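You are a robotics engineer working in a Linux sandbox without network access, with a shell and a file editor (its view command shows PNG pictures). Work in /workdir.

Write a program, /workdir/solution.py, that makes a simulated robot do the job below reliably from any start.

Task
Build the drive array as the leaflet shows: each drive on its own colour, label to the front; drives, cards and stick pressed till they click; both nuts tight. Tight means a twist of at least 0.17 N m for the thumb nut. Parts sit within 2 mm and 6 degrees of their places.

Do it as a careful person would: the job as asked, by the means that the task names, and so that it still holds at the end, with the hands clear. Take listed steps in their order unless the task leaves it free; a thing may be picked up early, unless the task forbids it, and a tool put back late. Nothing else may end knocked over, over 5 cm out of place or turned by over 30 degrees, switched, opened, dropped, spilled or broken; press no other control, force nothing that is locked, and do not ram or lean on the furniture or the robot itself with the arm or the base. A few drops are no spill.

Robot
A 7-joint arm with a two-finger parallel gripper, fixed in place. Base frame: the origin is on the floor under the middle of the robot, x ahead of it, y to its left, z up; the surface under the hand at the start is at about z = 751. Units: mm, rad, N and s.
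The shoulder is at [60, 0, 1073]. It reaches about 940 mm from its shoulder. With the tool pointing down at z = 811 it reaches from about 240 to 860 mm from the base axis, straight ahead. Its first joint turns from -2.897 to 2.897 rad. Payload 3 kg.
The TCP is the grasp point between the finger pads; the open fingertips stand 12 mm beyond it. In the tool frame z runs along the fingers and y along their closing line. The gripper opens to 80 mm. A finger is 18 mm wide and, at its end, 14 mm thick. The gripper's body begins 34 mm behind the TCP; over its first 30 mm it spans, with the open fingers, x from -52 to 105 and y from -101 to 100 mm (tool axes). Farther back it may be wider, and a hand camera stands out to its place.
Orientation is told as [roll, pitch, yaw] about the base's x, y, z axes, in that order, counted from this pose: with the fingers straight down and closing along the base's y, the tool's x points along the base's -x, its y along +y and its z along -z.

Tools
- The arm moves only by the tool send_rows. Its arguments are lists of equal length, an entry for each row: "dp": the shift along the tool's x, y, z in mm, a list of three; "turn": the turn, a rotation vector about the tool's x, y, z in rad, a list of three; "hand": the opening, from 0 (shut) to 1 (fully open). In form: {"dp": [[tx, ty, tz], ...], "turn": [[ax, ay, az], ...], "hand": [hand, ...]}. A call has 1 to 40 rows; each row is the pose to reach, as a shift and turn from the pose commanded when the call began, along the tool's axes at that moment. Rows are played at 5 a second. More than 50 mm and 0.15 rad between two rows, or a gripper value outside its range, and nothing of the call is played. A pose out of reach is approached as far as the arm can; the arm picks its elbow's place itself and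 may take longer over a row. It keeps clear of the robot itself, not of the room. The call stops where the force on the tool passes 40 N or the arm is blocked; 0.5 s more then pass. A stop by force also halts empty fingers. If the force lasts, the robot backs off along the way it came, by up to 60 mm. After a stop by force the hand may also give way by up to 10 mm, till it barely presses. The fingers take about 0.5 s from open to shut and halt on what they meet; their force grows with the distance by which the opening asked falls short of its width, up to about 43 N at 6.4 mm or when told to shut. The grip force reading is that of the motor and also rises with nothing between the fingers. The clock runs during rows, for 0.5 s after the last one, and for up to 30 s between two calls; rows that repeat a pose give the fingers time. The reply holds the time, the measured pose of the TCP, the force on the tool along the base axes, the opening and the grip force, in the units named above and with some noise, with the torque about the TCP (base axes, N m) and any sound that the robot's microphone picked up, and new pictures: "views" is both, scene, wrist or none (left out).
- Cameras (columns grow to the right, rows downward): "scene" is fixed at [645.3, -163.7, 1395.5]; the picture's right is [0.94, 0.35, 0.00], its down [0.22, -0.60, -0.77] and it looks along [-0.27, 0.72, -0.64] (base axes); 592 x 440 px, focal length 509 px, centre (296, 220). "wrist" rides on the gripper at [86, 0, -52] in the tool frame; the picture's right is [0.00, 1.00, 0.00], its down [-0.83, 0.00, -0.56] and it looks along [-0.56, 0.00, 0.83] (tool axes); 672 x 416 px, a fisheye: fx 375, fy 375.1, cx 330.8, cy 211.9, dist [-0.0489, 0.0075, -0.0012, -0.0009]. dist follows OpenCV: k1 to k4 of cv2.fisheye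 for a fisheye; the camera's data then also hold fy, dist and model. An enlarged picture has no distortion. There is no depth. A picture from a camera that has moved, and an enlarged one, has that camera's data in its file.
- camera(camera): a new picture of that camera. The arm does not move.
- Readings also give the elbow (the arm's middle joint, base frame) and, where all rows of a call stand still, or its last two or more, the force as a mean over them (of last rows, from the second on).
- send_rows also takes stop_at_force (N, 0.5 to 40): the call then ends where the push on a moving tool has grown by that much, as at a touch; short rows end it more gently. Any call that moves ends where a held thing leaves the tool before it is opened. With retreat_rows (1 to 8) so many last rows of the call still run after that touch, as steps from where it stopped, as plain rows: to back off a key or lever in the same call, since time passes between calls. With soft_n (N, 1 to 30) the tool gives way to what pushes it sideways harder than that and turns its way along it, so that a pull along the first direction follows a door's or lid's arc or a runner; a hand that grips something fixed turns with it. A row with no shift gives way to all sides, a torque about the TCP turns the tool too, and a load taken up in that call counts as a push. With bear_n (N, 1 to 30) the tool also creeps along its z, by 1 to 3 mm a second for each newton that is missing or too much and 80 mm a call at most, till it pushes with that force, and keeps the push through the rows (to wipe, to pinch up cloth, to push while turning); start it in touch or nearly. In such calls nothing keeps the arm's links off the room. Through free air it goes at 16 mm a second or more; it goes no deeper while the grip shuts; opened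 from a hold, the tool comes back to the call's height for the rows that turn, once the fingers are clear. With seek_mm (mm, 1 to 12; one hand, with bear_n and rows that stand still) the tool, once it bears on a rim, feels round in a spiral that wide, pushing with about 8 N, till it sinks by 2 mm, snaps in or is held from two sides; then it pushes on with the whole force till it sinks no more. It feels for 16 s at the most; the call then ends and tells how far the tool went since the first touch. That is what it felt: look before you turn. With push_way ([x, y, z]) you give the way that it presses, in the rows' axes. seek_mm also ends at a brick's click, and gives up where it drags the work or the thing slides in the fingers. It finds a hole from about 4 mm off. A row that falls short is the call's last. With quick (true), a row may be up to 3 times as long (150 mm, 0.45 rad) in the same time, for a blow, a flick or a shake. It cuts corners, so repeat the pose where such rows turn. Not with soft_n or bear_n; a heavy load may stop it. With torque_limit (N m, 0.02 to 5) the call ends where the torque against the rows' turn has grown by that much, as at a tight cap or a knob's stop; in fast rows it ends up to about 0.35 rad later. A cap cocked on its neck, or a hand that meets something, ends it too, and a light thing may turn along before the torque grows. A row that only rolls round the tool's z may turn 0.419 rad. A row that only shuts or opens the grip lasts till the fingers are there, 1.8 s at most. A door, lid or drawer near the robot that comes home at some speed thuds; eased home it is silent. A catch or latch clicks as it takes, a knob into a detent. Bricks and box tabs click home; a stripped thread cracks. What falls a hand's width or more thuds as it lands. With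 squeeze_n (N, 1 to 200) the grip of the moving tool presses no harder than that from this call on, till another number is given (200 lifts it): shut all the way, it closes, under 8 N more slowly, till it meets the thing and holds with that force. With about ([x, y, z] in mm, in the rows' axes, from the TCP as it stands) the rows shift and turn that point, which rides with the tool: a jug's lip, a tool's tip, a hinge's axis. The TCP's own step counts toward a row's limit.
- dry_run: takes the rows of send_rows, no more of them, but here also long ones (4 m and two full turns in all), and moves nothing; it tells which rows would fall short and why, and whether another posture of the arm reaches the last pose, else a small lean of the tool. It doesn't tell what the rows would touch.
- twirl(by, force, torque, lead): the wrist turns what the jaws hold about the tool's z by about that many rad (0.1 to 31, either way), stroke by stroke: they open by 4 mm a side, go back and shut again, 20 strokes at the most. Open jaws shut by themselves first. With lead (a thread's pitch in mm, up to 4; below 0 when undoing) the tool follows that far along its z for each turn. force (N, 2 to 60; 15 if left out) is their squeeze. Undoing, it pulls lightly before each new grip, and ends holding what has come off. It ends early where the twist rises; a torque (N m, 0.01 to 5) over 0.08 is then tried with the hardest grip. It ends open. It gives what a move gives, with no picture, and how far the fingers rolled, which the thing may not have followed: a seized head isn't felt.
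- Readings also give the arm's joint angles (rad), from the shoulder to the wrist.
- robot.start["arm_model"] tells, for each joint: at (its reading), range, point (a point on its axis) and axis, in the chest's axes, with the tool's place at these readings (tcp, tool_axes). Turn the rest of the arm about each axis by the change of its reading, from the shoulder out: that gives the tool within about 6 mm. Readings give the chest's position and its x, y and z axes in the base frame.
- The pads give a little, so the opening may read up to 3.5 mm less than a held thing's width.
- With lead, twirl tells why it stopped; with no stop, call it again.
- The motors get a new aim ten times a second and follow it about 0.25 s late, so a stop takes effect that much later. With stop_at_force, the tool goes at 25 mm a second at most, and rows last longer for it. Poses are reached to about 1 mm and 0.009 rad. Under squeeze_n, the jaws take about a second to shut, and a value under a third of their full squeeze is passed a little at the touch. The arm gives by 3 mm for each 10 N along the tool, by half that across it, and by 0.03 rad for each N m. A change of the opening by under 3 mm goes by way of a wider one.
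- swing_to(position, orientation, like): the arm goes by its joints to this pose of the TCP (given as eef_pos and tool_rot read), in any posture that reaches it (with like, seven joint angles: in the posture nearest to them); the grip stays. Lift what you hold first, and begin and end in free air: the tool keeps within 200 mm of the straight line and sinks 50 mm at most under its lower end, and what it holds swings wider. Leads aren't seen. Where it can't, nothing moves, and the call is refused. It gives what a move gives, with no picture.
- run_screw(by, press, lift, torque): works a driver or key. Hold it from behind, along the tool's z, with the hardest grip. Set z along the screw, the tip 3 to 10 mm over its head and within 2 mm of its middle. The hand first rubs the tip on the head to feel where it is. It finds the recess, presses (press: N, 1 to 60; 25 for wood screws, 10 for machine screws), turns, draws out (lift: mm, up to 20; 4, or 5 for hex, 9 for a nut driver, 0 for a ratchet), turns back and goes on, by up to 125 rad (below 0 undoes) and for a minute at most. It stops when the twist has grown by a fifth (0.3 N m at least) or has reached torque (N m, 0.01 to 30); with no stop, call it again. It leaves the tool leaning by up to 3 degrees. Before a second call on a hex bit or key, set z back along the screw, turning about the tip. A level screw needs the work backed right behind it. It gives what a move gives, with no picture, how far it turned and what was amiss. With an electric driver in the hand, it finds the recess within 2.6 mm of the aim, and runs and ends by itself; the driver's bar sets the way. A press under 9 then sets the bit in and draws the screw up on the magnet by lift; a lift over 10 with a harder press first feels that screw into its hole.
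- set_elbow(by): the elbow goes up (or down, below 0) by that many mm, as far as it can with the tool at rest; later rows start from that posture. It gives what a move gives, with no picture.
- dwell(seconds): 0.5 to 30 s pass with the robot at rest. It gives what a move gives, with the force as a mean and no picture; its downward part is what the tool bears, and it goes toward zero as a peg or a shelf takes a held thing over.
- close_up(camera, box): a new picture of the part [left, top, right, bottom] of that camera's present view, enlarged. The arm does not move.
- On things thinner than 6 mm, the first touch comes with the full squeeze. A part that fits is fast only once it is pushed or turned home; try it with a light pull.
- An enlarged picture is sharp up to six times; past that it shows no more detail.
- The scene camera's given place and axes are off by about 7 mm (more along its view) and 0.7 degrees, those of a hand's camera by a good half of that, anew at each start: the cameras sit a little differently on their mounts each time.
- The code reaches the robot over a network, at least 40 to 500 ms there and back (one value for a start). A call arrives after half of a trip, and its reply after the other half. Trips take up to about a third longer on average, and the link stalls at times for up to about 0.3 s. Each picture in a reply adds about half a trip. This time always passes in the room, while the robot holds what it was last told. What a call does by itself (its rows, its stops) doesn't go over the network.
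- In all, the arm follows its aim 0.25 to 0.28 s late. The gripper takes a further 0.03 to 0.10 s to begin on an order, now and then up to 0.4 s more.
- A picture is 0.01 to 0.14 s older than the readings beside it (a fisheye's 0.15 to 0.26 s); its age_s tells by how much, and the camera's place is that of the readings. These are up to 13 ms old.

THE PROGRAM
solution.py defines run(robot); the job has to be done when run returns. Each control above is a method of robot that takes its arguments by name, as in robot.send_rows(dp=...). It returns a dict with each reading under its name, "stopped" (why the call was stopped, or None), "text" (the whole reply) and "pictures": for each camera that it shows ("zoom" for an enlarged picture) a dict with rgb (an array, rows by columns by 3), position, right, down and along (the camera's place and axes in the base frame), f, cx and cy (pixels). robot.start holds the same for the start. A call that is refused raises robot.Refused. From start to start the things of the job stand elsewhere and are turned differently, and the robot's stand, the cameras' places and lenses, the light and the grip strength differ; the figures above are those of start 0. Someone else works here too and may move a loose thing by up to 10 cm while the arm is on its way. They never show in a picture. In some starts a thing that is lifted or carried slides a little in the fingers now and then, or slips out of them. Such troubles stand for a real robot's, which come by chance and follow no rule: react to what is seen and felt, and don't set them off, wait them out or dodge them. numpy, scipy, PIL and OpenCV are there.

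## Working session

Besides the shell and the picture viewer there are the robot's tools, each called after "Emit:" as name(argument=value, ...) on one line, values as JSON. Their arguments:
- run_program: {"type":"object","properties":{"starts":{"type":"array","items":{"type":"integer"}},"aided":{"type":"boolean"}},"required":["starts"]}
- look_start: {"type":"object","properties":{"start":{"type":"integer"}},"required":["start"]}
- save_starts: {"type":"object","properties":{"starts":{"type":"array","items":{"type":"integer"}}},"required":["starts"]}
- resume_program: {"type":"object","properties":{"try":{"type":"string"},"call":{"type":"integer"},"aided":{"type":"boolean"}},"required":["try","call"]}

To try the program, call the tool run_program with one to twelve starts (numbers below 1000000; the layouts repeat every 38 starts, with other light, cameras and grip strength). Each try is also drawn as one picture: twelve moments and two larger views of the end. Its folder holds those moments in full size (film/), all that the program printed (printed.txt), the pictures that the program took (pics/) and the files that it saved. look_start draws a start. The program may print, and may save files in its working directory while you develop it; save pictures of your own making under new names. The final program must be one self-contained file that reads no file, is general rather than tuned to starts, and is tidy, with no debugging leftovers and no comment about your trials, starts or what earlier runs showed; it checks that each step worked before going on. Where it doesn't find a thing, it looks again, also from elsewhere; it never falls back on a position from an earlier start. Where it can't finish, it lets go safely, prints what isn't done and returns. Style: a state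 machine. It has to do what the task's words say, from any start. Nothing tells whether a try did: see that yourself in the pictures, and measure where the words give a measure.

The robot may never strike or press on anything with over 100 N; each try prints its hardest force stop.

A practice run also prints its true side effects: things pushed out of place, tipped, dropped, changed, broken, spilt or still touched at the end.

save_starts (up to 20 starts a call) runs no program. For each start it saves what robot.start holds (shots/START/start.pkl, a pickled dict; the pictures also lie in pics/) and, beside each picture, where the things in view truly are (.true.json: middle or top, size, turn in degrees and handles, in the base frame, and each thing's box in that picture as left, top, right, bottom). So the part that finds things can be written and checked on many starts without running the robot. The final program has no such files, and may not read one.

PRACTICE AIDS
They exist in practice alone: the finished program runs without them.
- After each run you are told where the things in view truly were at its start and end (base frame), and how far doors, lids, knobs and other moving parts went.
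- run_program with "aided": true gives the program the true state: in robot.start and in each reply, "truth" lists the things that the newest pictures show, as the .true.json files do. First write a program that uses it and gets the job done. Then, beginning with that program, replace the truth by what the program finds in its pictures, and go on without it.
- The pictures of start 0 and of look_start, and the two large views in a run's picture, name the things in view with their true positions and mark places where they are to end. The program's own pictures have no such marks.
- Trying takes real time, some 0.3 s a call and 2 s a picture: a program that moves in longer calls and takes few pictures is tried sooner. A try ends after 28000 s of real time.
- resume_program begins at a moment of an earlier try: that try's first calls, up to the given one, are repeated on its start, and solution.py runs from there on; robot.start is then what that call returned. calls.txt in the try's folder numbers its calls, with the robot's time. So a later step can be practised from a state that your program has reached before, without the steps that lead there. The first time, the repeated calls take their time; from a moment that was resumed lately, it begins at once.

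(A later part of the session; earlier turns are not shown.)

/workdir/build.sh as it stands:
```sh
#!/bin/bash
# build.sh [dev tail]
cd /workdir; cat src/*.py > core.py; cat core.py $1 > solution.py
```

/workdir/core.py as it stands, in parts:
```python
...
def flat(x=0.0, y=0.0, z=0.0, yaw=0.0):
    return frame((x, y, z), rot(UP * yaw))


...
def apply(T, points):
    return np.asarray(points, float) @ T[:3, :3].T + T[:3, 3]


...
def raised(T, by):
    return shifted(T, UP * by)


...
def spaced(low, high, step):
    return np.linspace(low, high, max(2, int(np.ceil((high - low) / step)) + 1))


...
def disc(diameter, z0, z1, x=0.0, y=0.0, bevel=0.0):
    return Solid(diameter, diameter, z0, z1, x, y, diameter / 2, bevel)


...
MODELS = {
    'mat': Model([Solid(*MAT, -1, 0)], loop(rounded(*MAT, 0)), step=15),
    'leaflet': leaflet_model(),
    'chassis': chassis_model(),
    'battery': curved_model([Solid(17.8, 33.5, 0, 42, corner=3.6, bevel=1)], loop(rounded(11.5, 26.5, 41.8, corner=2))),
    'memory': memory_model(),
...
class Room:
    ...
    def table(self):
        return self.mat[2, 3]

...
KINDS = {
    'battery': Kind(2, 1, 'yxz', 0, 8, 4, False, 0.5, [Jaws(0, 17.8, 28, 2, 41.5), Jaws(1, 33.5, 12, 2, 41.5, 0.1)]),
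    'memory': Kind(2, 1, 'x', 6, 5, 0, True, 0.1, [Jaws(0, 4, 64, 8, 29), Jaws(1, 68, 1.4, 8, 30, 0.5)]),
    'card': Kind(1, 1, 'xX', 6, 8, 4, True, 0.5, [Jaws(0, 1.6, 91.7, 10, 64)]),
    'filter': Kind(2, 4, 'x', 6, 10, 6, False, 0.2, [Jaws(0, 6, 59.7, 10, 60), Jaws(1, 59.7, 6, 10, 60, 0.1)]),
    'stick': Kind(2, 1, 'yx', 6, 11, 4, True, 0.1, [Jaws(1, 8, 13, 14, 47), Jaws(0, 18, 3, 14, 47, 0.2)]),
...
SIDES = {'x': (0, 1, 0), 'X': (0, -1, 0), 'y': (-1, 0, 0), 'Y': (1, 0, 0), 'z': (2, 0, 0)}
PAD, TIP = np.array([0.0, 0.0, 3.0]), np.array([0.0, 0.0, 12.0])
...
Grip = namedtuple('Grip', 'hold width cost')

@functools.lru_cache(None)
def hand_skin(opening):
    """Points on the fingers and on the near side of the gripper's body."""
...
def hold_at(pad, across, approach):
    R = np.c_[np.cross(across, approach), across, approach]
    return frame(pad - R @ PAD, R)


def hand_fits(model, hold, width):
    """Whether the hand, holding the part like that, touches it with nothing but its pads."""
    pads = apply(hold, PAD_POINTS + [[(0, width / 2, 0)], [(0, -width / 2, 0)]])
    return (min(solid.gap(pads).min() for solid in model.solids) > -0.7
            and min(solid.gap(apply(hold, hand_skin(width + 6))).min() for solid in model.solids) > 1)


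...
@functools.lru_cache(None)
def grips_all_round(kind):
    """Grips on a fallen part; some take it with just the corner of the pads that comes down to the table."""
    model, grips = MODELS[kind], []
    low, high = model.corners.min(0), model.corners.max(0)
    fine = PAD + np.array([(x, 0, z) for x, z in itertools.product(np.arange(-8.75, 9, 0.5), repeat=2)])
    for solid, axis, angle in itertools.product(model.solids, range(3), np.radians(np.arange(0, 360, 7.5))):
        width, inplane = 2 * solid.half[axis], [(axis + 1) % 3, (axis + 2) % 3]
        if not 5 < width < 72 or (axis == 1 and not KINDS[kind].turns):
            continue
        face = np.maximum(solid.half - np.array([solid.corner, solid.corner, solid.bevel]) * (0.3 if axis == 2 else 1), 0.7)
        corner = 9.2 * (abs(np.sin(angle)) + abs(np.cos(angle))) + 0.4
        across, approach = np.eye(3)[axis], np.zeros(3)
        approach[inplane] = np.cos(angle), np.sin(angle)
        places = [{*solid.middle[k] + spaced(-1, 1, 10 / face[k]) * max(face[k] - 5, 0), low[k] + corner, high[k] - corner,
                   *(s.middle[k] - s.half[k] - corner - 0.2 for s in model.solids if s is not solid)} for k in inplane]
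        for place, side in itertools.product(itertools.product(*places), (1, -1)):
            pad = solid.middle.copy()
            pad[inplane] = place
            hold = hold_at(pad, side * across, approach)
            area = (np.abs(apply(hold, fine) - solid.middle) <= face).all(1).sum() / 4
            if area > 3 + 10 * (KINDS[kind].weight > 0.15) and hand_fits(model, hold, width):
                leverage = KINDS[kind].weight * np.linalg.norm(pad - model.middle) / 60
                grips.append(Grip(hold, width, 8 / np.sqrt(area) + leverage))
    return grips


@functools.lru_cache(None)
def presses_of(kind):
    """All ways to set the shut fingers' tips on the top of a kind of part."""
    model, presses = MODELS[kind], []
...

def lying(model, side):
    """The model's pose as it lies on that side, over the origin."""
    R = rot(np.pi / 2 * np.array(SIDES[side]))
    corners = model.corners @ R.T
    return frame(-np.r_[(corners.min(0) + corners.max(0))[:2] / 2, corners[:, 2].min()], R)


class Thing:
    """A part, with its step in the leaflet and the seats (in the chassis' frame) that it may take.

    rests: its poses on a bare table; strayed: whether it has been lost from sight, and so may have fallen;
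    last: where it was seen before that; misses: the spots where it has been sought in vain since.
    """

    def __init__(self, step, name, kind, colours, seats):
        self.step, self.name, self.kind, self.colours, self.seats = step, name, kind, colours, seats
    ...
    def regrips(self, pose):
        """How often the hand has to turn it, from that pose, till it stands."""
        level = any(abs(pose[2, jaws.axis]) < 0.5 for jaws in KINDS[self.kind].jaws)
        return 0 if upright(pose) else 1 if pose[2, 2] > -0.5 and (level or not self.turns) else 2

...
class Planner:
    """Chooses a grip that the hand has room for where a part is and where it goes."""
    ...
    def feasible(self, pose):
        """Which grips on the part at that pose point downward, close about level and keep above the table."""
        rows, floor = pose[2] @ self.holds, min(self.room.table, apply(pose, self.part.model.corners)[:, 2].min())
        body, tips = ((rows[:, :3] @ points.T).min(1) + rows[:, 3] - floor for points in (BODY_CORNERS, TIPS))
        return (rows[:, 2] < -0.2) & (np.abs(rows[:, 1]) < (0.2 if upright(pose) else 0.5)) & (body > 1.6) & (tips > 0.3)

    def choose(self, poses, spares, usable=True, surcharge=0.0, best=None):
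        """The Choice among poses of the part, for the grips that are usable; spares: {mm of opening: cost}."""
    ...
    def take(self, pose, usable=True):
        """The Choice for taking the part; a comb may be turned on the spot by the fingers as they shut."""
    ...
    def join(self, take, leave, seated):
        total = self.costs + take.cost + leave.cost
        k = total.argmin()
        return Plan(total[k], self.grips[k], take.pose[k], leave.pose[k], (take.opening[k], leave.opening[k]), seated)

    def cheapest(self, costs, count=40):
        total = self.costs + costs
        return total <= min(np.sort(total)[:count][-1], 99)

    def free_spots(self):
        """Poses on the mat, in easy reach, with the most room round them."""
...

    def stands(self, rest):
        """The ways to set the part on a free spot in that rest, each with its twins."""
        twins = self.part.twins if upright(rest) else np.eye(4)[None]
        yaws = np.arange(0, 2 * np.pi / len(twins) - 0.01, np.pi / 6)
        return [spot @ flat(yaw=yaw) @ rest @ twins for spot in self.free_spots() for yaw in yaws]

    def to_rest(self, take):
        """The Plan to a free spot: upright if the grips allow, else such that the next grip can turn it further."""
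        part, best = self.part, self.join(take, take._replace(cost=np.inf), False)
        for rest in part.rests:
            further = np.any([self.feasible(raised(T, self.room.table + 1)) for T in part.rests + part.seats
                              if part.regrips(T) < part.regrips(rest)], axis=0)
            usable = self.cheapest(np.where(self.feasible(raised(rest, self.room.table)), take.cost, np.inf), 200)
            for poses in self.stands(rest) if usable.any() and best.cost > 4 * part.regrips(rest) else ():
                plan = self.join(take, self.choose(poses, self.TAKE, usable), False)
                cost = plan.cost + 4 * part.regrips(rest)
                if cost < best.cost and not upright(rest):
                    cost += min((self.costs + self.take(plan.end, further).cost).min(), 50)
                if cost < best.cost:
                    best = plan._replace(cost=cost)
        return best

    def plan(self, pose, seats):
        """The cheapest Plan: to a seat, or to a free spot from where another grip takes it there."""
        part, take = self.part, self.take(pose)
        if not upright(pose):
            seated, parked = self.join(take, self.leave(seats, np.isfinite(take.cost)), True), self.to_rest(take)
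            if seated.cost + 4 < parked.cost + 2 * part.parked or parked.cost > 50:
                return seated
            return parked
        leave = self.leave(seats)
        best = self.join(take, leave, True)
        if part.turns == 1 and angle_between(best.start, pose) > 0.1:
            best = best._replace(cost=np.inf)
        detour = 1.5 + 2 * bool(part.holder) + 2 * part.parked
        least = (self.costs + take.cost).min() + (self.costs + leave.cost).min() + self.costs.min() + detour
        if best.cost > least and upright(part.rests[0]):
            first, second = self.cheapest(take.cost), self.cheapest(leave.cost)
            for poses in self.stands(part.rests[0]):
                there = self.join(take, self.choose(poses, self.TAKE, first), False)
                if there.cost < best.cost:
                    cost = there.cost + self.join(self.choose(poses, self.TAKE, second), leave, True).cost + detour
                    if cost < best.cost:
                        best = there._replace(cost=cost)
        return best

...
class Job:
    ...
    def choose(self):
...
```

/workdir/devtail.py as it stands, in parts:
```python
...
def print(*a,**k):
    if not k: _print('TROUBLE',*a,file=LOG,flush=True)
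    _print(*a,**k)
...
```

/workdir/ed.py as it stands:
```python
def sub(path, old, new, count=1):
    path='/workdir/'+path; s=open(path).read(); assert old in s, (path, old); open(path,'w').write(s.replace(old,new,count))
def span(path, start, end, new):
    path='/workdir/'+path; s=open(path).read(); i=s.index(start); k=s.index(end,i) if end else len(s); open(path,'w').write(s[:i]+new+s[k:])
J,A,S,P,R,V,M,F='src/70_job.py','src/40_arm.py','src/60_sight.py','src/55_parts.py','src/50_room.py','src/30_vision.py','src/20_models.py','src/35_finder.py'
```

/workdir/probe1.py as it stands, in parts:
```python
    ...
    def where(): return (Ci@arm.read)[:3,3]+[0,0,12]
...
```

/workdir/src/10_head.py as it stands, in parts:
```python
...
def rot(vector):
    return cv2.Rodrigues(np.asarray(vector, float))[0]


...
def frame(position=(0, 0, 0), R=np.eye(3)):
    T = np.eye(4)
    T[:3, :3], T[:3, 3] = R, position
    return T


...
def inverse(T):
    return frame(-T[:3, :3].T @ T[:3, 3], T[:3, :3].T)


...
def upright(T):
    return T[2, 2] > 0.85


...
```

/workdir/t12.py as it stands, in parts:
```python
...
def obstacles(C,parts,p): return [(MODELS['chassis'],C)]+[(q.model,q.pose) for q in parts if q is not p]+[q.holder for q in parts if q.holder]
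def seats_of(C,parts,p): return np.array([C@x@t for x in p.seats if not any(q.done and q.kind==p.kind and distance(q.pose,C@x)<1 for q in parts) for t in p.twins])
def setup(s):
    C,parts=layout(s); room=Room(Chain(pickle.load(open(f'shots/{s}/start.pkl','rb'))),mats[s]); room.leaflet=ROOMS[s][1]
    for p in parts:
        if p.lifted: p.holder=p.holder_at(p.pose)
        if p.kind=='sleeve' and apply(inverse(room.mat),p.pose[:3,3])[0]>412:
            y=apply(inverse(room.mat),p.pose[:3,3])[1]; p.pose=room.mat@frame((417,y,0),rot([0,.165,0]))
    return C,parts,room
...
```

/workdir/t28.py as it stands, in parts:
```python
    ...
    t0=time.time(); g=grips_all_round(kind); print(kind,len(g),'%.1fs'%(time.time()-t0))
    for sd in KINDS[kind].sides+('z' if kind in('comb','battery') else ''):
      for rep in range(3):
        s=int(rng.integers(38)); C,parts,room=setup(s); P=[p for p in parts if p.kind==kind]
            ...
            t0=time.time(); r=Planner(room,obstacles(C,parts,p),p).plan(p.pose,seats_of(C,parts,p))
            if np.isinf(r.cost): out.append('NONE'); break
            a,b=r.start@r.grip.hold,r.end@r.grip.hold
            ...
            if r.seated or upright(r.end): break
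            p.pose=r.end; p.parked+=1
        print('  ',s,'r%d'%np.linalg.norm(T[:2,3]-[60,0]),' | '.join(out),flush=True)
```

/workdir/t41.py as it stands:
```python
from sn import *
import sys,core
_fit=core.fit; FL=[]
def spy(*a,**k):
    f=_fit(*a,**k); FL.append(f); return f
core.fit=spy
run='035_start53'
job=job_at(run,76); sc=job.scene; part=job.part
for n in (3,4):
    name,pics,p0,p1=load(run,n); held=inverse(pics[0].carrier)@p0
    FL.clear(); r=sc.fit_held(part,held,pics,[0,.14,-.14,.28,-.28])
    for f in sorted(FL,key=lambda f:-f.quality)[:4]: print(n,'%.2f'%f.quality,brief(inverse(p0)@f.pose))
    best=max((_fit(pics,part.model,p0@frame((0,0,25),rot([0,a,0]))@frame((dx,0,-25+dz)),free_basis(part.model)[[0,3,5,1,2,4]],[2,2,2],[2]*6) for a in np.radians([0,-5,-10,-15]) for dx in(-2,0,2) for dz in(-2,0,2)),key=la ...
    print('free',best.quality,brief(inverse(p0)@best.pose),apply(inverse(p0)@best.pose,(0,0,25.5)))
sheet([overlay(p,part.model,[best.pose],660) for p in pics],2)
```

```bash
cd /workdir && ./build.sh && cat t12.py | head -40; (timeout 500 python3 t28.py 1 battery,memory,nut,sleeve > tmp/a1.txt 2>&1 &) ; timeout 500 python3 t28.py 1 comb,filter,fan,stick,card,drive,plate > tmp/a2.txt 2>&1; cat tmp/a1.txt tmp/a2.txt
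```

```text
from t10 import *
import sys
ROOMS=pickle.load(open('tmp/rooms.pkl','rb')); mats={s:v[0] for s,v in ROOMS.items()}
KEY={'battery':'battery','memory':'memory','card':'controller','filter':'filter','stick':'stick','fan':'fan','comb':'comb','sleeve':'sleeve','plate':'plate','nut':'nut'}
def layout(s):
    T=truth_all(s); parts=leaflet_parts(); used=[]
    for p in parts:
        key=KEY.get(p.kind) or p.colours[1]+' array'
        c=[t for t in T if key in t['name'] and not any(t is u for u in used)]
        if not c: continue
        t=c[0]; used.append(t)
        p.pose=flat(*t['centre'][:2],752+p.lifted,np.radians(t['yaw']))@{'comb':flat(2.3,0,0,np.pi),'card':flat(4)}.get(p.kind,np.eye(4))
    t=[t for t in T if 'chassis' in t['name']][0]
    return flat(*t['centre'][:2],752,np.radians(t['yaw'])),[p for p in parts if p.pose is not None]
def obstacles(C,parts,p): return [(MODELS['chassis'],C)]+[(q.model,q.pose) for q in parts if q is not p]+[q.holder for q in parts if q.holder]
def seats_of(C,parts,p): return np.array([C@x@t for x in p.seats if not any(q.done and q.kind==p.kind and distance(q.pose,C@x)<1 for q in parts) for t in p.twins])
def setup(s):
    C,parts=layout(s); room=Room(Chain(pickle.load(open(f'shots/{s}/start.pkl','rb'))),mats[s]); room.leaflet=ROOMS[s][1]
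    for p in parts:
        if p.lifted: p.holder=p.holder_at(p.pose)
        if p.kind=='sleeve' and apply(inverse(room.mat),p.pose[:3,3])[0]>412:
            y=apply(inverse(room.mat),p.pose[:3,3])[1]; p.pose=room.mat@frame((417,y,0),rot([0,.165,0]))
    return C,parts,room
def tell(p,r,pose=None):
    h=r.grip.hold; e=r.end[2,3]-752-p.seats[0][2,3] if r.seated else 0; a=np.degrees(angle_between(pose,r.start)) if pose is not None and p.turns==1 else 0
    return '%s %.1f w%d l%d o%d z%d'%(p.kind[:4],r.cost,r.grip.width,round(np.degrees(lean_of(h))),np.linalg.norm(apply(h,PAD)[:2]),p.model.height-apply(h,PAD)[2])+(' E%d'%round(e) if e>1 else '')+(' T%d'%round(a) if a>1 else '')
def do(C,parts,room,p):
    pl=Planner(room,obstacles(C,parts,p),p); seats=seats_of(C,parts,p)
    r=pl.plan(p.pose,seats); txt=''; cost=r.cost; pose=p.pose
    if np.isfinite(r.cost) and not r.seated:
        txt='VIA '+tell(p,r,pose)+' > '; pose=r.end; r=pl.plan(r.end,seats)
    if not np.isfinite(r.cost):
        txt=p.kind.upper()+(' NONE-pick' if np.isinf(pl.take(p.pose).cost.min()) else '')+(' NONE-place' if np.isinf(pl.leave(seats).cost.min()) else '')+' r=%d'%np.linalg.norm(p.pose[:2,3]-[60,0]); p.pose=seats[0]
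    else: txt+=tell(p,r,pose); p.pose=min(seats,key=lambda T:distance(T,r.end)+angle_between(T,r.end))
    p.done=True
    return cost,txt
if __name__=='__main__':
  for s in map(int,sys.argv[1:]):
    C,parts,room=setup(s); out=[]; t0=time.time()
    for step in sorted({p.step for p in parts}):
battery 10300 5.8s
   17 r382 y>y 5.1(g0.5) w42 22/22 6s | y>SEAT 1.6(g0.5) w17 45/-44 6s
   19 r424 y>y 5.3(g0.5) w42 -15/-14 5s | y>U 0.8(g0.6) w17 -30/59 3s
   37 r338 y>y 5.0(g0.5) w42 22/22 4s | y>U 1.4(g0.7) w17 -22/67 2s
   5 r349 x>U 1.2(g0.8) w33 -22/67 1s
   11 r404 x>U 1.1(g0.8) w33 -22/67 1s
   20 r412 x>x 5.4(g0.6) w42 30/30 4s | x>x 5.2(g0.6) w33 22/22 3s | x>U 1.8(g0.8) w33 -22/67 1s
   17 r427 z>y 7.3(g0.7) w17 -29/59 2s | y>U 1.2(g0.6) w17 -22/67 2s
   29 r418 z>y 6.7(g0.6) w17 67/-22 3s | y>y 5.6(g0.5) w17 22/22 5s | y>U 0.9(g0.6) w17 -30/59 3s
   17 r373 z>y 6.6(g0.7) w17 60/-29 3s | y>U 2.2(g0.7) w17 -22/67 2s
   24 r466 z>y 5.9(g0.7) w17 -37/52 3s | y>U 1.1(g0.6) w17 -30/59 3s
   21 r355 z>y 6.2(g0.7) w17 -37/52 4s | y>U 1.3(g0.6) w17 52/-37 2s
   30 r486 z>y 7.1(g0.6) w17 -30/59 2s | y>U 1.0(g0.6) w17 -30/59 2s
memory 4320 7.0s
   23 r537 x>x 10.6(g2.2) w68 -7/-7 1s | x>x 10.3(g2.2) w68 7/7 2s | x>x 10.3(g2.2) w68 7/7 2s | x>x 10.3(g2.2) w68 7/7 2s | x>x 10.3(g2.2) w68 7/7 3s
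   10 r472 x>x 10.8(g2.2) w68 7/7 2s | x>x 10.8(g2.2) w68 7/7 2s | x>x 10.8(g2.2) w68 7/7 1s | x>x 10.8(g2.2) w68 7/7 2s | x>x 10.8(g2.2) w68 7/7 2s
   15 r507 x>x 9.9(g1.6) w30 0/0 3s | x>x 10.1(g2.2) w68 7/7 3s | x>x 10.1(g2.2) w68 7/7 3s | x>x 10.1(g2.2) w68 7/7 3s | x>x 10.1(g2.2) w68 7/7 3s
nut 512 4.1s
   32 r253 NONE
   5 r354 y>SEAT 2.5(g2.2) w24 30/-59 3s
   14 r635 NONE
   37 r409 NONE
   8 r426 NONE
   19 r470 NONE
sleeve 4528 2.7s
   34 r337 y>SEAT 1.7(g1.6) w15 -14/75 15s
   8 r420 y>y 6.4(g0.8) w57 22/22 18s | y>U 1.8(g1.6) w15 -22/67 4s
   18 r600 y>U 2.1(g1.7) w15 -14/75 4s
comb 8692 7.7s
   17 r630 y>U 1.7(g0.9) w20 -15/75 3s
   19 r662 y>y 5.3(g0.7) w20 7/7 8s | y>U 0.6(g0.6) w20 67/-22 5s
   19 r700 y>U 1.2(g0.9) w20 -15/75 3s
   9 r574 Y>U 1.2(g0.9) w20 -14/75 2s
   12 r582 Y>U 0.9(g0.9) w20 -22/67 3s
   36 r500 Y>U 2.3(g1.2) w20 -14/75 2s
   8 r555 x>y 5.6(g0.5) w60 -15/75 3s | y>U 0.6(g0.6) w20 75/-14 4s
   22 r712 x>y 5.2(g0.6) w60 -22/67 3s | y>U 0.6(g0.6) w20 75/-14 5s
   18 r597 x>Y 6.7(g0.8) w60 -22/67 3s | Y>U 0.7(g0.7) w20 67/-22 4s
   3 r748 X>Y 6.9(g0.8) w60 -14/75 3s | Y>U 0.7(g0.6) w20 67/-22 5s
   30 r642 X>Y 5.5(g0.9) w60 -22/67 5s | Y>U 0.6(g0.6) w20 67/-22 5s
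   33 r887 NONE
   22 r655 z>Y 6.1(g0.6) w20 -15/75 4s | Y>U 1.0(g0.9) w20 -14/75 3s
   13 r523 z>Y 6.4(g0.6) w20 -14/75 2s | Y>U 1.3(g0.9) w20 -14/75 3s
   26 r560 z>Y 7.0(g1.1) w20 -14/75 3s | Y>U 1.2(g0.9) w20 -14/75 3s
   33 r774 z>Y 6.2(g0.9) w20 -22/67 4s | Y>U 1.0(g0.9) w20 -14/75 3s
   36 r480 z>y 6.7(g0.7) w20 -15/75 5s | y>U 1.0(g0.9) w20 -14/75 5s
   15 r742 z>Y 6.7(g0.9) w20 -29/60 3s | Y>U 1.1(g0.9) w20 -14/75 4s
filter 8256 7.0s
   23 r503 x>U 1.5(g1.1) w59 -14/74 2s
   11 r468 x>U 1.9(g1.3) w59 -14/74 2s
   15 r507 x>U 1.2(g1.1) w59 -14/74 2s
fan 11976 11.0s
   8 r462 x>U 0.6(g0.6) w59 -22/67 4s
   35 r518 x>U 1.7(g0.7) w59 -15/75 4s
   21 r649 x>x 4.9(g0.4) w59 22/22 15s | x>U 0.6(g0.6) w59 -22/67 4s
stick 5284 9.7s
   36 r478 NONE
   27 r490 y>y 7.4(g0.8) w36 0/0 2s | y>U 1.9(g1.8) w18 -22/67 1s
   13 r601 y>y 7.0(g1.4) w18 7/7 1s | y>U 1.9(g1.8) w18 -22/67 1s
   20 r413 x>x 6.0(g0.6) w8 15/14 2s | x>U 0.7(g0.6) w8 -22/67 1s
   16 r495 x>U 1.3(g0.6) w8 -22/67 1s
   29 r579 x>U 1.8(g0.6) w8 -22/67 1s
card 568 10.6s
   33 r620 NONE
   14 r425 NONE
   13 r474 NONE
   9 r411 NONE
   7 r468 NONE
   28 r530 NONE
drive 8498 14.6s
   36 r735 y>y 6.2(g0.9) w69 7/7 1s | y>U 1.1(g0.9) w69 -14/75 1s
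   0 r679 y>y 5.7(g0.8) w69 7/7 2s | y>U 0.9(g0.9) w69 -14/75 1s
   18 r522 y>U 1.4(g0.9) w69 -14/75 1s
plate 0 3.0s
```

```bash
cd /workdir && sed -n 1,243p src/20_models.py | grep -n "MODELS" ; sed -n '/^def build_models/,$p;/^MODELS/,$p' src/20_models.py | head -90; timeout 200 python3 t41.py
```

```text
227:MODELS = {
MODELS = {
    'mat': Model([Solid(*MAT, -1, 0)], loop(rounded(*MAT, 0)), step=15),
    'leaflet': leaflet_model(),
    'chassis': chassis_model(),
    'battery': curved_model([Solid(17.8, 33.5, 0, 42, corner=3.6, bevel=1)], loop(rounded(11.5, 26.5, 41.8, corner=2))),
    'memory': memory_model(),
    'card': card_model(),
    'filter': block_model(6, 59.7, 0, 60),
    'stick': curved_model([Solid(18, 8, 12, 48.2, corner=2.8, bevel=2.5), Solid(12, 4.5, 0, 12.5)]),
    'fan': block_model(24.8, 59.7, 0, 60),
    'comb': comb_model(),
    'sleeve': curved_model([disc(15, 0, 57)], loop(circle(14.4, 57)) + loop(circle(7, 57))),
    'drive': drive_model(),
    'plate': plate_model(),
    'nut': curved_model([disc(24, 10, 20), disc(13, 0, 10)], loop(circle(6.5, 20))),
}

3 0.93 [3.  0.1 1.6] r[-0.  -9.   2.5]
3 0.93 [3.  0.  1.6] r[-0.1 -9.1  2.4]
3 0.93 [3.  0.  1.6] r[-0.1 -9.1  2.4]
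3 0.59 [ 2.9 -0.2  1.1] r[-0.2 -5.9  0.2]
free 0.9262964969766957 [3.  0.  1.6] r[-0.1 -9.   2.4] [-0.96  0.   26.81]
4 0.85 [ 4.5 -0.3  0.5] r[-1.  -8.8  1. ]
4 0.60 [ 4.5 -0.3  0.1] r[-0.4 -6.1  0.4]
4 0.58 [ 4.1 -0.1  0.8] r[-0.4 -7.3  0.4]
4 0.51 [ 3.6 -0.2  0.2] r[-0.1 -4.   0.1]
free 0.8916775830072908 [ 4.6 -0.1  0.4] r[-0.  -8.6  2.5] [ 0.75 -0.19 25.65]
```

```bash
cd /workdir && cat > t47.py <<'E'
from t12 import *
np.set_printoptions(precision=1,suppress=True,linewidth=200)
kind=sys.argv[1]
C,parts,room=setup(5); p=[p for p in parts if p.kind==kind][0]
for q in parts:
    if q.step<p.step: q.pose=seats_of(C,parts,q)[0]; q.done=True
p.pose=room.mat@flat(-200,50)@p.rests[-1]
pl=Planner(room,obstacles(C,parts,p),p)
F=[pl.feasible(raised(T,752)) for T in p.rests]+[pl.feasible(C@p.seats[0])]
print([p.regrips(T) for T in p.rests])
print(np.array([[(a&b).sum() for a in F] for b in F]))
for i,j in itertools.combinations(range(len(F)),2):
    k=np.flatnonzero(F[i]&F[j]); k=k[np.argsort(pl.costs[k])][:40:4]
    print(i,j)
    for m in k: print('   ',pl.costs[m].round(2),pl.widths[m],apply(pl.holds[m],PAD),pl.holds[m][:3,2].round(2),pl.holds[m][:3,1])
E
python3 t47.py nut; python3 t47.py memory; sed -n '/^def memory_model/,/^def card_model/p;/^def card_model/,/^def /p' src/20_models.py
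```

```text
[0, 1, 2]
[[116   0   0 116]
 [  0  72   0  20]
 [  0   0   4   0]
 [116  20   0 224]]
0 1
0 2
0 3
    2.1 24.0 [ 0.  -2.4 15. ] [ 0. -0. -1.] [1. 0. 0.]
    2.11 24.0 [ 0.   1.3 10.7] [ 0.  -0.1 -1. ] [1. 0. 0.]
    2.13 24.0 [ 0.   0.  11.7] [ 0.   0.3 -1. ] [-1. -0. -0.]
    2.13 24.0 [ 0.  -0.3 11.7] [ 0.  -0.3 -1. ] [1. 0. 0.]
    2.14 24.0 [ 0.   0.  12.4] [ 0.   0.4 -0.9] [1. 0. 0.]
    2.14 24.0 [ 0.   2.4 10.4] [ 0. -0. -1.] [1. 0. 0.]
    2.14 24.0 [ 0. -1. 13.] [ 0.  -0.5 -0.9] [-1. -0. -0.]
    2.15 24.0 [ 0. -1. 15.] [ 0.  -0.5 -0.9] [1. 0. 0.]
    2.15 24.0 [ 0.  1. 15.] [ 0.   0.5 -0.9] [-1. -0. -0.]
    2.15 24.0 [ 0.  -1.3 15. ] [ 0.   0.1 -1. ] [-1. -0. -0.]
1 2
1 3
    2.13 24.0 [ 0.   0.  11.7] [ 0.   1.  -0.3] [-1. -0. -0.]
    2.14 24.0 [ 0. -1. 13.] [ 0.   0.9 -0.5] [-1. -0. -0.]
    2.16 24.0 [ 0.  -1.3 13.3] [ 0.   0.8 -0.6] [-1. -0. -0.]
    2.17 24.0 [ 0.  0. 15.] [ 0.   1.  -0.3] [1. 0. 0.]
    2.17 24.0 [ 0.   0.3 15. ] [ 0.   1.  -0.3] [-1. -0. -0.]
2 3
[1]
[[332   2]
 [  2 526]]
0 1
    3.6 68.0 [-10.5   0.   18.3] [ 0.9  0.  -0.4] [-0. -1. -0.]
def memory_model():
    """Either side has a gold strip and four chips."""
    board = Solid(1.4, 68, 0, 30)
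    edges = block_edges(board)
    for normal in np.array([(1.0, 0, 0), (-1.0, 0, 0)]):
        edges.append((0.7 * normal + (0, -34, 5.4), 0.7 * normal + (0, 34, 5.4), normal, normal))
        for y in (-24, -8, 8, 24):
            edges += loop(np.roll(rounded(11, 11.7, 0, y, 17.15), 1, axis=1) + 1.9 * normal, normal)
    return Model([board, Solid(3.8, 59, 11.3, 23)], edges)


def card_model():
def card_model():
    """The heat sink is on the -x side."""
    board, tab, sink = Solid(1.6, 91.7, 8, 64), Solid(1.6, 70, 0, 8), Solid(8.2, 32, 19, 45, -4.9)
    fins = [(np.array([-9, y, 19]), np.array([-9, y, 45]), [-1, 0, 0], [0, np.sign(y), 0]) for y in (-16, 16)]
    return Model([board, tab, sink], block_edges(board) + fins)


def drive_model():
```

```bash
cd /workdir && grep -n "def upright" -A4 src/10_head.py; grep -n "def lean_of" -A4 src/10_head.py; cat > tmp/e.py <<'E'
from ed import *
sub(P,"""        face = np.maximum(solid.half - np.array([solid.corner, solid.corner, solid.bevel]) * (0.3 if axis == 2 else 1), 0.7)
""","""        rounding = np.array([solid.corner, solid.corner, solid.bevel]) * (0.3 if axis == 2 else 1)
        face = np.clip(solid.half - rounding, 1.5, solid.half)
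""")
span(P,"def lying(model, side):","class Thing:",'''def resting(model, R):
    """The model's pose as it touches the table over the origin, turned like that."""
    corners = model.corners @ R.T
    return frame(-np.r_[(corners.min(0) + corners.max(0))[:2] / 2, corners[:, 2].min()], R)


def lying(model, side):
    return resting(model, rot(np.pi / 2 * np.array(SIDES[side])))


''')
span(P,"    def to_rest(self, take):","    def plan(self, pose, seats):",'''    def to_rest(self, take):
        """The Plan to a free spot: upright if the grips allow, else such that the next grip can turn it further.

        If need be the part is let go a little aslant, and falls the rest of the way.
        """
        part, best = self.part, self.join(take, take._replace(cost=np.inf), False)
        for slant, rest in itertools.product((0, 0.2, -0.2), part.rests):
            toll, left = 4 * part.regrips(rest) + 10 * abs(slant), resting(part.model, rot([slant, 0, 0]) @ rest[:3, :3])
            further = np.any([self.feasible(raised(T, self.room.table + 1)) for T in part.rests + part.seats
                              if part.regrips(T) < part.regrips(rest)], axis=0)
            usable = self.cheapest(np.where(self.feasible(raised(left, self.room.table)), take.cost, np.inf), 200)
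            for pose in self.stands(left) if usable.any() and best.cost > toll else ():
                plan = self.join(take, self.choose([pose], self.TAKE, usable), False)
                cost = plan.cost + toll
                if cost < best.cost and not upright(rest):
                    cost += min((self.costs + self.take(pose @ inverse(left) @ rest, further).cost).min(), 50)
                if cost < best.cost:
                    best = plan._replace(cost=cost)
        return best

''')
span(P,"    def stands(self, rest):","    def to_rest(self, take):",'''    def stands(self, rest):
        """The ways to set the part on a free spot in that rest."""
        return [spot @ flat(yaw=yaw) @ rest for spot in self.free_spots() for yaw in np.arange(12) * np.pi / 6]

''')
sub(P,"""            for poses in self.stands(part.rests[0]):
                there""","""            for stand in self.stands(part.rests[0]):
                poses = stand @ part.twins
                there""")
E
python3 tmp/e.py && cat ed.py && ./build.sh && python3 t47.py nut
```

```text
73:def upright(T):
74-    return T[2, 2] > 0.85
75-
76-
77-def angle_between(A, B):
69:def lean_of(T):
70-    return np.arccos(min(1.0, abs(T[2, 2])))
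71-
72-
73-def upright(T):
def sub(path, old, new, count=1):
    path='/workdir/'+path; s=open(path).read(); assert old in s, (path, old); open(path,'w').write(s.replace(old,new,count))
def span(path, start, end, new):
    path='/workdir/'+path; s=open(path).read(); i=s.index(start); k=s.index(end,i) if end else len(s); open(path,'w').write(s[:i]+new+s[k:])
J,A,S,P,R,V,M,F='src/70_job.py','src/40_arm.py','src/60_sight.py','src/55_parts.py','src/50_room.py','src/30_vision.py','src/20_models.py','src/35_finder.py'
[0, 1, 2]
[[138   0   0 138]
 [  0 124   0  33]
 [  0   0  70   0]
 [138  33   0 378]]
0 1
0 2
0 3
    1.44 24.0 [ 0.  0. 15.] [ 0.  -0.7 -0.7] [-1. -0. -0.]
    1.44 24.0 [ 0.   1.4 15. ] [ 0.   0.7 -0.7] [1. 0. 0.]
    1.45 24.0 [ 0.  -1.4 13.4] [ 0.  -0.7 -0.7] [-1. -0. -0.]
    1.46 24.0 [ 0.   0.  11.7] [ 0.   0.3 -1. ] [1. 0. 0.]
    1.46 24.0 [ 0.  -1.3 10.7] [ 0.   0.1 -1. ] [1. 0. 0.]
    1.47 24.0 [ 0.   0.3 11.7] [ 0.   0.3 -1. ] [-1. -0. -0.]
    1.47 24.0 [ 0.  -0.3 11.7] [ 0.  -0.3 -1. ] [1. 0. 0.]
    1.47 24.0 [ 0.   0.4 12.4] [ 0.  -0.4 -0.9] [-1. -0. -0.]
    1.48 24.0 [ 0.   0.4 12.4] [ 0.   0.4 -0.9] [1. 0. 0.]
    1.48 24.0 [ 0.   0.  10.7] [ 0.   0.1 -1. ] [1. 0. 0.]
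1 2
1 3
    1.44 24.0 [ 0.  -1.4 15. ] [ 0.   0.7 -0.7] [-1. -0. -0.]
    1.47 24.0 [ 0.  -0.3 11.7] [ 0.   1.  -0.3] [-1. -0. -0.]
    1.48 24.0 [ 0.  -0.4 12.4] [ 0.   0.9 -0.4] [-1. -0. -0.]
    1.49 24.0 [ 0.  -1.3 15. ] [ 0.   0.8 -0.6] [-1. -0. -0.]
    1.49 24.0 [ 0.  -0.4 15. ] [ 0.   0.9 -0.4] [1. 0. 0.]
    1.5 24.0 [ 0.  -0.3 15. ] [ 0.   1.  -0.3] [1. 0. 0.]
    1.68 24.0 [0.  0.3 8.3] [ 0.   1.  -0.3] [1. 0. 0.]
    1.7 24.0 [ 0.  -0.3  8.3] [ 0.   1.  -0.3] [1. 0. 0.]
    1.79 24.0 [ 0. -1.  7.] [ 0.   0.9 -0.5] [-1. -0. -0.]
2 3
```

```bash
cd /workdir && cat > tmp/e.py <<'E'
from ed import *
span(P,"    def stands(self, rest):","    def to_rest(self, take):",'''    def stands(self, rest, period=2 * np.pi):
        """The ways to set the part on a free spot in that rest."""
        yaws = np.arange(0, period - 0.01, np.pi / 6)
        return [spot @ flat(yaw=yaw) @ rest for spot in self.free_spots() for yaw in yaws]

''')
sub(P,"""            for stand in self.stands(part.rests[0]):
""","""            for stand in self.stands(part.rests[0], 2 * np.pi / len(part.twins)):
""")
E
python3 tmp/e.py && ./build.sh && sed -i "s/for sd in KINDS\[kind\].sides+('z' if kind in('comb','battery') else ''):/for sd in KINDS[kind].sides:/; s/for rep in range(3):/for rep in range(int(sys.argv[3])):/; s/if np.isinf(r.cost): out.append('NONE'); break/if np.isinf(r.cost): out.append('NONE take%.1f'%Planner(room,obstacles(C,parts,p),p).take(p.pose).cost.min()); break/; s/p.pose=r.end; p.parked+=1/p.pose=flat(*r.end[:2,3],752,0)@settle(r.end); p.parked+=1/" t28.py && sed -i "3a def settle(T):\n    k=np.abs(T[2,:3]).argmax(); v=T[:3,k]*np.sign(T[2,k]); R=rot(np.cross(v,UP))@T[:3,:3]; R=rot(np.cross(R[:,k]*np.sign(T[2,k]),UP))@R; return resting(p.model,R)" t28.py && (timeout 500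 python3 t28.py 1 nut 10 > tmp/a1.txt 2>&1 &) ; timeout 500 python3 t28.py 2 nut 10 > tmp/a2.txt 2>&1; cat tmp/a1.txt tmp/a2.txt
```

```text
nut 876 3.7s
   17 r425 y>y 8.4(g1.7) w13 7/7 2s | y>SEAT 1.5(g1.5) w24 30/-59 4s
   19 r454 NONE takeinf
   32 r299 y>y 7.7(g1.7) w24 15/14 2s | y>SEAT 1.5(g1.5) w24 30/-59 3s
   28 r378 NONE takeinf
   14 r655 NONE takeinf
   15 r445 y>y 7.0(g1.5) w24 -7/-7 3s | y>SEAT 1.7(g1.5) w24 -22/67 3s
   16 r398 NONE takeinf
   19 r428 y>SEAT 2.1(g1.5) w24 30/-59 3s
   20 r407 NONE takeinf
   31 r513 y>SEAT 1.9(g1.5) w24 14/-75 4s
   8 r521 NONE take1.9
   32 r244 NONE take0.0
   9 r613 NONE take0.0
   27 r710 NONE take0.0
   34 r376 NONE take0.0
   5 r365 NONE take0.0
   17 r301 NONE take0.0
   34 r384 NONE take0.0
   33 r523 NONE take0.2
   31 r533 NONE take0.0
nut 876 3.2s
   31 r443 y>SEAT 2.2(g1.5) w24 22/-67 4s
   9 r679 NONE takeinf
   33 r494 y>SEAT 2.7(g1.5) w24 22/-67 3s
   2 r377 y>SEAT 1.5(g1.5) w24 30/-59 4s
   35 r444 NONE takeinf
   16 r369 y>y 7.0(g1.5) w24 22/22 2s | y>SEAT 1.8(g1.5) w24 -14/75 4s
   22 r379 y>y 7.7(g1.5) w24 -7/-7 2s | y>SEAT 1.5(g1.5) w24 30/-59 3s
   19 r548 y>y 6.9(g1.5) w24 7/7 3s | y>SEAT 1.7(g1.5) w24 30/-59 3s
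   26 r725 y>SEAT 2.6(g1.5) w24 14/-75 4s
   4 r461 y>y 7.4(g1.7) w13 -7/-7 3s | y>SEAT 1.5(g1.5) w24 30/-59 4s
   17 r399 NONE take0.0
   15 r456 NONE take0.0
   2 r398 NONE take0.0
   31 r564 NONE take0.0
   10 r418 NONE take0.6
   34 r448 NONE take0.0
   13 r392 NONE take0.0
   7 r303 NONE take0.0
   23 r454 NONE takeinf
   0 r508 NONE take0.0
```

```bash
cd /workdir && sed -n '/^def plate_model/,/^def leaflet_model/p;/^def comb_model/,/^def /p' src/20_models.py; sed -n '/^class Solid/,/^def hidden_by/p' src/20_models.py; grep -n "def disc" -A3 src/20_models.py; grep -n "def spaced" -A4 src/10_head.py
```

```text
def comb_model():
    """The origin lies under the hole, and the teeth point along +x; the grooves flare at the top."""
    back, tip, ahead = -7.7, 12.3, np.array([1.0, 0, 0])
    body = Solid(tip - back, 96, 0, 60, (tip + back) / 2)
    edges = [e for e in block_edges(body) if e[0][2] != e[1][2]]
    for floor, half, z, normal in ((5.5, 7.55, 60, UP), (7.8, 5.2, 0, -UP)):
        grooves = [p for y in BAYS.values() for p in ((tip, y - half), (floor, y - half), (floor, y + half), (tip, y + half))]
        figure = np.array([(x, y, z) for x, y in [(back, -48), (tip, -48), *grooves, (tip, 48), (back, 48)]])
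        edges += [(a, b, normal, unit(np.cross(b - a, UP))) for a, b, _, _ in loop(figure)] + loop(circle(7.2, z), normal)
    for y, side in itertools.product(BAYS.values(), (1, -1)):
        knee = (tip, y + 5.2 * side, 53.3)
        edges += [(knee, end, ahead, ahead) for end in ((tip, y + 5.2 * side, 0), (tip, y + 7.55 * side, 60))]
    return Model([body], edges)


def memory_model():
def plate_model():
    sheet, handle = Solid(106, 99.4, 0, 4), Solid(14, 60, 4, 20, corner=2, bevel=1)
    holes = [e for x in (-POST_X, POST_X) for e in loop(circle(7.5, 4, x))]
    return Model([sheet, handle], loop(rounded(106, 99.4, 4)) + holes, [handle], step=7)


def leaflet_model():
class Solid:
    """An upright block; `corner` rounds its upright edges and `bevel` its level ones."""

    def __init__(self, sx, sy, z0, z1, x=0.0, y=0.0, corner=0.0, bevel=0.0):
        self.middle = np.array([x, y, (z0 + z1) / 2])
        self.half = np.array([sx, sy, z1 - z0]) / 2
        self.corner, self.bevel = corner, bevel

    def vertices(self):
        rings = []
        for a in np.linspace(0, np.pi / 2, 4 if self.bevel else 1):
            inset, rise = self.bevel * (1 - np.cos(a)), self.half[2] - self.bevel * (1 - np.sin(a))
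            sx, sy = 2 * (self.half[:2] - inset)
            rings += [rounded(sx, sy, z, corner=max(0.0, self.corner - inset)) for z in (-rise, rise)]
        return np.vstack(rings) + self.middle

    def gap(self, points):
        """Distance of points from the block, below zero inside it."""
        d = np.abs(points - self.middle) - self.half
        d2 = d[..., :2] + self.corner
        side = np.linalg.norm(np.maximum(d2, 0), axis=-1) + np.minimum(d2.max(-1), 0) - self.corner
        d = np.stack([side, d[..., 2]], -1)
        return np.linalg.norm(np.maximum(d, 0), axis=-1) + np.minimum(d.max(-1), 0)

    def hides(self, eye, points, margin):
        """Whether the block, grown by margin, lies between the eye and each point."""
        half = self.half + margin
        if margin < 0:
            half = half - 0.45 * self.bevel - np.array([0.3, 0.3, 0]) * self.corner
        way = points - eye
        way = np.where(np.abs(way) < 1e-9, 1e-9, way)
        a, b = (self.middle - half - eye) / way, (self.middle + half - eye) / way
        enter, leave = np.minimum(a, b).max(-1), np.maximum(a, b).min(-1)
        return (enter < leave) & (enter < 1) & (leave > 0)


def disc(diameter, z0, z1, x=0.0, y=0.0, bevel=0.0):
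    return Solid(diameter, diameter, z0, z1, x, y, diameter / 2, bevel)


def rounded(sx, sy, z, x=0.0, y=0.0, corner=0.0):
    """The corners of a level rectangle, rounded if asked."""
    points = []
    steps = np.linspace(0, np.pi / 2, 1 if corner == 0 else 4 if corner < 5 else 9)
    for k, (u, v) in enumerate(((1, 1), (-1, 1), (-1, -1), (1, -1))):
        for a in steps + k * np.pi / 2:
            points.append([x + u * (sx / 2 - corner) + corner * np.cos(a),
                           y + v * (sy / 2 - corner) + corner * np.sin(a), z])
    return np.array(points)


def circle(diameter, z, x=0.0, y=0.0):
    a = np.arange(16) * np.pi / 8
    r = diameter / 2 * 1.013
    return np.c_[x + r * np.cos(a), y + r * np.sin(a), np.full(16, z)]


def loop(points, normal=UP):
    """Edges (start, end, normals of the two faces beside it) round a flat figure."""
    return [(a, b, normal, normal) for a, b in zip(points, np.roll(points, -1, 0))]


def block_edges(solid):
    edges, axes = [], np.eye(3)
    for k, u, v in itertools.product(range(3), (-1, 1), (-1, 1)):
        n1, n2 = u * axes[(k + 1) % 3], v * axes[(k + 2) % 3]
        mid = solid.middle + (n1 + n2) * solid.half
        edges.append((mid - axes[k] * solid.half, mid + axes[k] * solid.half, n1, n2))
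    return edges


def cut(starts, ends, step):
    """Cuts segments into pieces: their middles, their spans and the segments they stem from."""
    length = np.linalg.norm(ends - starts, axis=1)
    count = np.where(length > 0.25, np.ceil(length / step), 0).astype(int)
    source = np.repeat(np.arange(len(starts)), count)
    place = np.arange(len(source)) - np.repeat(np.cumsum(count) - count, count) + 0.5
    span = (ends - starts)[source] / count[source, None]
    return starts[source] + span * place[:, None], span, source


class Model:
    """solids: what takes up room; edges: sharp lines; curved: solids seen by their outline."""

    def __init__(self, solids, edges=(), curved=(), step=5.0):
        self.solids, self.step = list(solids), step
        self.curved = [s.vertices() for s in curved]
        self.corners = np.vstack([s.vertices() for s in solids])
        self.height = self.corners[:, 2].max()
        self.middle = UP * self.height / 2
        self.radius = np.linalg.norm(self.corners - self.middle, axis=1).max()
        edges = np.array(edges, float).reshape(-1, 4, 3)
        self.points, self.spans, source = cut(edges[:, 0], edges[:, 1], step)
        self.normals = edges[source, 2:]

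    def seen_edges(self, eye):
        """Middles and spans of the edge pieces that an eye in the model's frame can see."""
        facing = np.einsum('nkj,nj->nk', self.normals, unit(eye - self.points)).max(1) > 0.03
        points, spans = [self.points[facing]], [self.spans[facing]]
        for vertices in self.curved:
            along = unit(vertices.mean(0) - eye)
            side = unit(np.cross(along, [0.3, 0.5, 0.1]))
            v = (vertices - eye) @ np.array([side, np.cross(along, side), along]).T
            hull = vertices[cv2.convexHull(np.float32(v[:, :2] / v[:, 2:] * 1e3), returnPoints=False)[:, 0]]
            p, s, _ = cut(hull, np.roll(hull, -1, 0), self.step)
            points.append(p)
            spans.append(s)
        points, spans = np.vstack(points), np.vstack(spans)
        hidden = np.any([s.hides(eye, points, -0.25) for s in self.solids], axis=0)
        return points[~hidden], spans[~hidden]


class Group:
    """Several (model, pose) pairs, seen as one model."""
    step = 5.0

    def __init__(self, members):
        self.members = members
        self.corners = np.vstack([apply(pose, model.corners) for model, pose in members])
        self.middle = self.corners.mean(0)
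        self.radius = np.linalg.norm(self.corners - self.middle, axis=1).max()

    def seen_edges(self, eye):
        seen = []
        for model, pose in self.members:
            points, spans = model.seen_edges(apply(inverse(pose), eye))
            points = apply(pose, points)
            hidden = hidden_by([(m.solids, T) for m, T in self.members if T is not pose], eye, points)
            seen.append((points[~hidden], spans[~hidden] @ pose[:3, :3].T))
        return tuple(np.vstack(v) for v in zip(*seen))


def hidden_by(screens, eye, points):
40:def disc(diameter, z0, z1, x=0.0, y=0.0, bevel=0.0):
41-    return Solid(diameter, diameter, z0, z1, x, y, diameter / 2, bevel)
42-
43-
93:def spaced(low, high, step):
94-    return np.linspace(low, high, max(2, int(np.ceil((high - low) / step)) + 1))
95-
```

```bash
cd /workdir && cat > tmp/e.py <<'E'
from ed import *
span(P,"def grips_all_round(kind):","@functools.lru_cache(None)\ndef presses_of",'''def grips_all_round(kind):
    """Grips on a fallen part; some take it with just the corner of the pads that comes down to the table."""
    model, weight, grips = MODELS[kind], KINDS[kind].weight, []
    fine = PAD + np.array([(x, 0, z) for x, z in itertools.product(np.arange(-8.75, 9, 0.5), repeat=2)])
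    solids, beyond = (model.solids + [disc(13, 0, 20)], np.arange(0, 5, 1.5)) if kind == 'nut' else (model.solids, np.zeros(1))
    for solid, axis, angle in itertools.product(solids, range(3), np.radians(np.arange(0, 360, 7.5))):
        width, inplane = 2 * solid.half[axis], [(axis + 1) % 3, (axis + 2) % 3]
        if width > 72 or (axis == 1 and not KINDS[kind].turns):
            continue
        rounding = np.array([solid.corner, solid.corner, solid.bevel]) * (0.3 if axis == 2 else 1)
        face, corner = np.clip(solid.half - rounding, 1.5, solid.half), 9.2 * (abs(np.sin(angle)) + abs(np.cos(angle))) + 0.4
        across, approach = np.eye(3)[axis], np.zeros(3)
        approach[inplane] = np.cos(angle), np.sin(angle)
        places = [{*solid.middle[k] + spaced(-1, 1, 10 / face[k]) * max(face[k] - 5, 0),
                   *model.corners[:, k].min() + corner + beyond, *model.corners[:, k].max() - corner - beyond,
                   *(s.middle[k] + side * (s.half[k] + corner + 1) for s in solids if s is not solid for side in (1, -1))}
                  for k in inplane]
        for place in itertools.product(*places):
            pad = solid.middle.copy()
            pad[inplane] = place
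            holds = [hold_at(pad, side * across, approach) for side in (1, -1)]
            area = (np.abs(apply(holds[0], fine) - solid.middle) <= face + 0.1 * across).all(1).sum() / 4
            if area > 3 + 10 * (weight > 0.15):
                cost = 8 / np.sqrt(area) + weight * np.linalg.norm(pad - model.middle) / 60
                grips += [Grip(hold, width, cost) for hold in holds if hand_fits(model, hold, width)]
    return grips


''')
E
python3 tmp/e.py && ./build.sh && (timeout 500 python3 t28.py 1 nut 10 > tmp/a1.txt 2>&1 &) ; timeout 500 python3 t28.py 2 nut,plate,card,memory 4 > tmp/a2.txt 2>&1; sleep 20; cat tmp/a1.txt tmp/a2.txt
```

```text
nut 16028 32.0s
   17 r425 y>y 6.3(g0.9) w20 -14/14 39s | y>U 3.0(g1.9) w24 -30/59 14s
   19 r454 y>y 6.8(g0.9) w20 0/14 42s | y>U 3.0(g1.9) w24 -30/59 17s
   32 r299 y>y 7.5(g1.9) w13 15/14 33s | y>U 3.0(g1.9) w24 -30/59 17s
   28 r378 y>y 6.3(g0.9) w20 14/14 35s | y>SEAT 1.5(g1.4) w24 45/-45 34s
   14 r655 y>y 7.1(g0.9) w20 -7/22 34s | y>U 3.0(g1.9) w24 -30/59 14s
   15 r445 y>y 6.8(g0.9) w20 0/15 42s | y>SEAT 1.5(g1.4) w24 45/-44 33s
   16 r398 y>y 6.3(g0.9) w20 15/-14 31s | y>U 3.0(g1.9) w24 -30/59 12s
   19 r428 y>U 4.4(g1.5) w24 52/-26 27s
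nut 16028 29.9s
   31 r443 y>SEAT 2.1(g1.5) w24 22/-67 40s
   9 r679 y>SEAT 1.8(g1.8) w24 14/-75 38s
   33 r494 y>U 3.9(g1.9) w24 -30/59 14s
   2 r377 y>U 3.0(g1.9) w24 -30/59 13s
   35 r405 z>y 9.1(g1.9) w13 60/-29 28s | y>SEAT 1.7(g1.5) w24 22/-67 42s
   16 r432 z>y 8.8(g1.9) w13 60/-29 23s | y>SEAT 1.9(g1.5) w24 -14/75 35s
   37 r512 z>y 9.0(g1.9) w13 60/-29 18s | y>SEAT 1.6(g1.5) w24 14/-75 32s
   12 r670 z>y 10.7(g1.8) w13 -30/48 50s | y>SEAT 1.7(g1.5) w24 22/-67 37s
```

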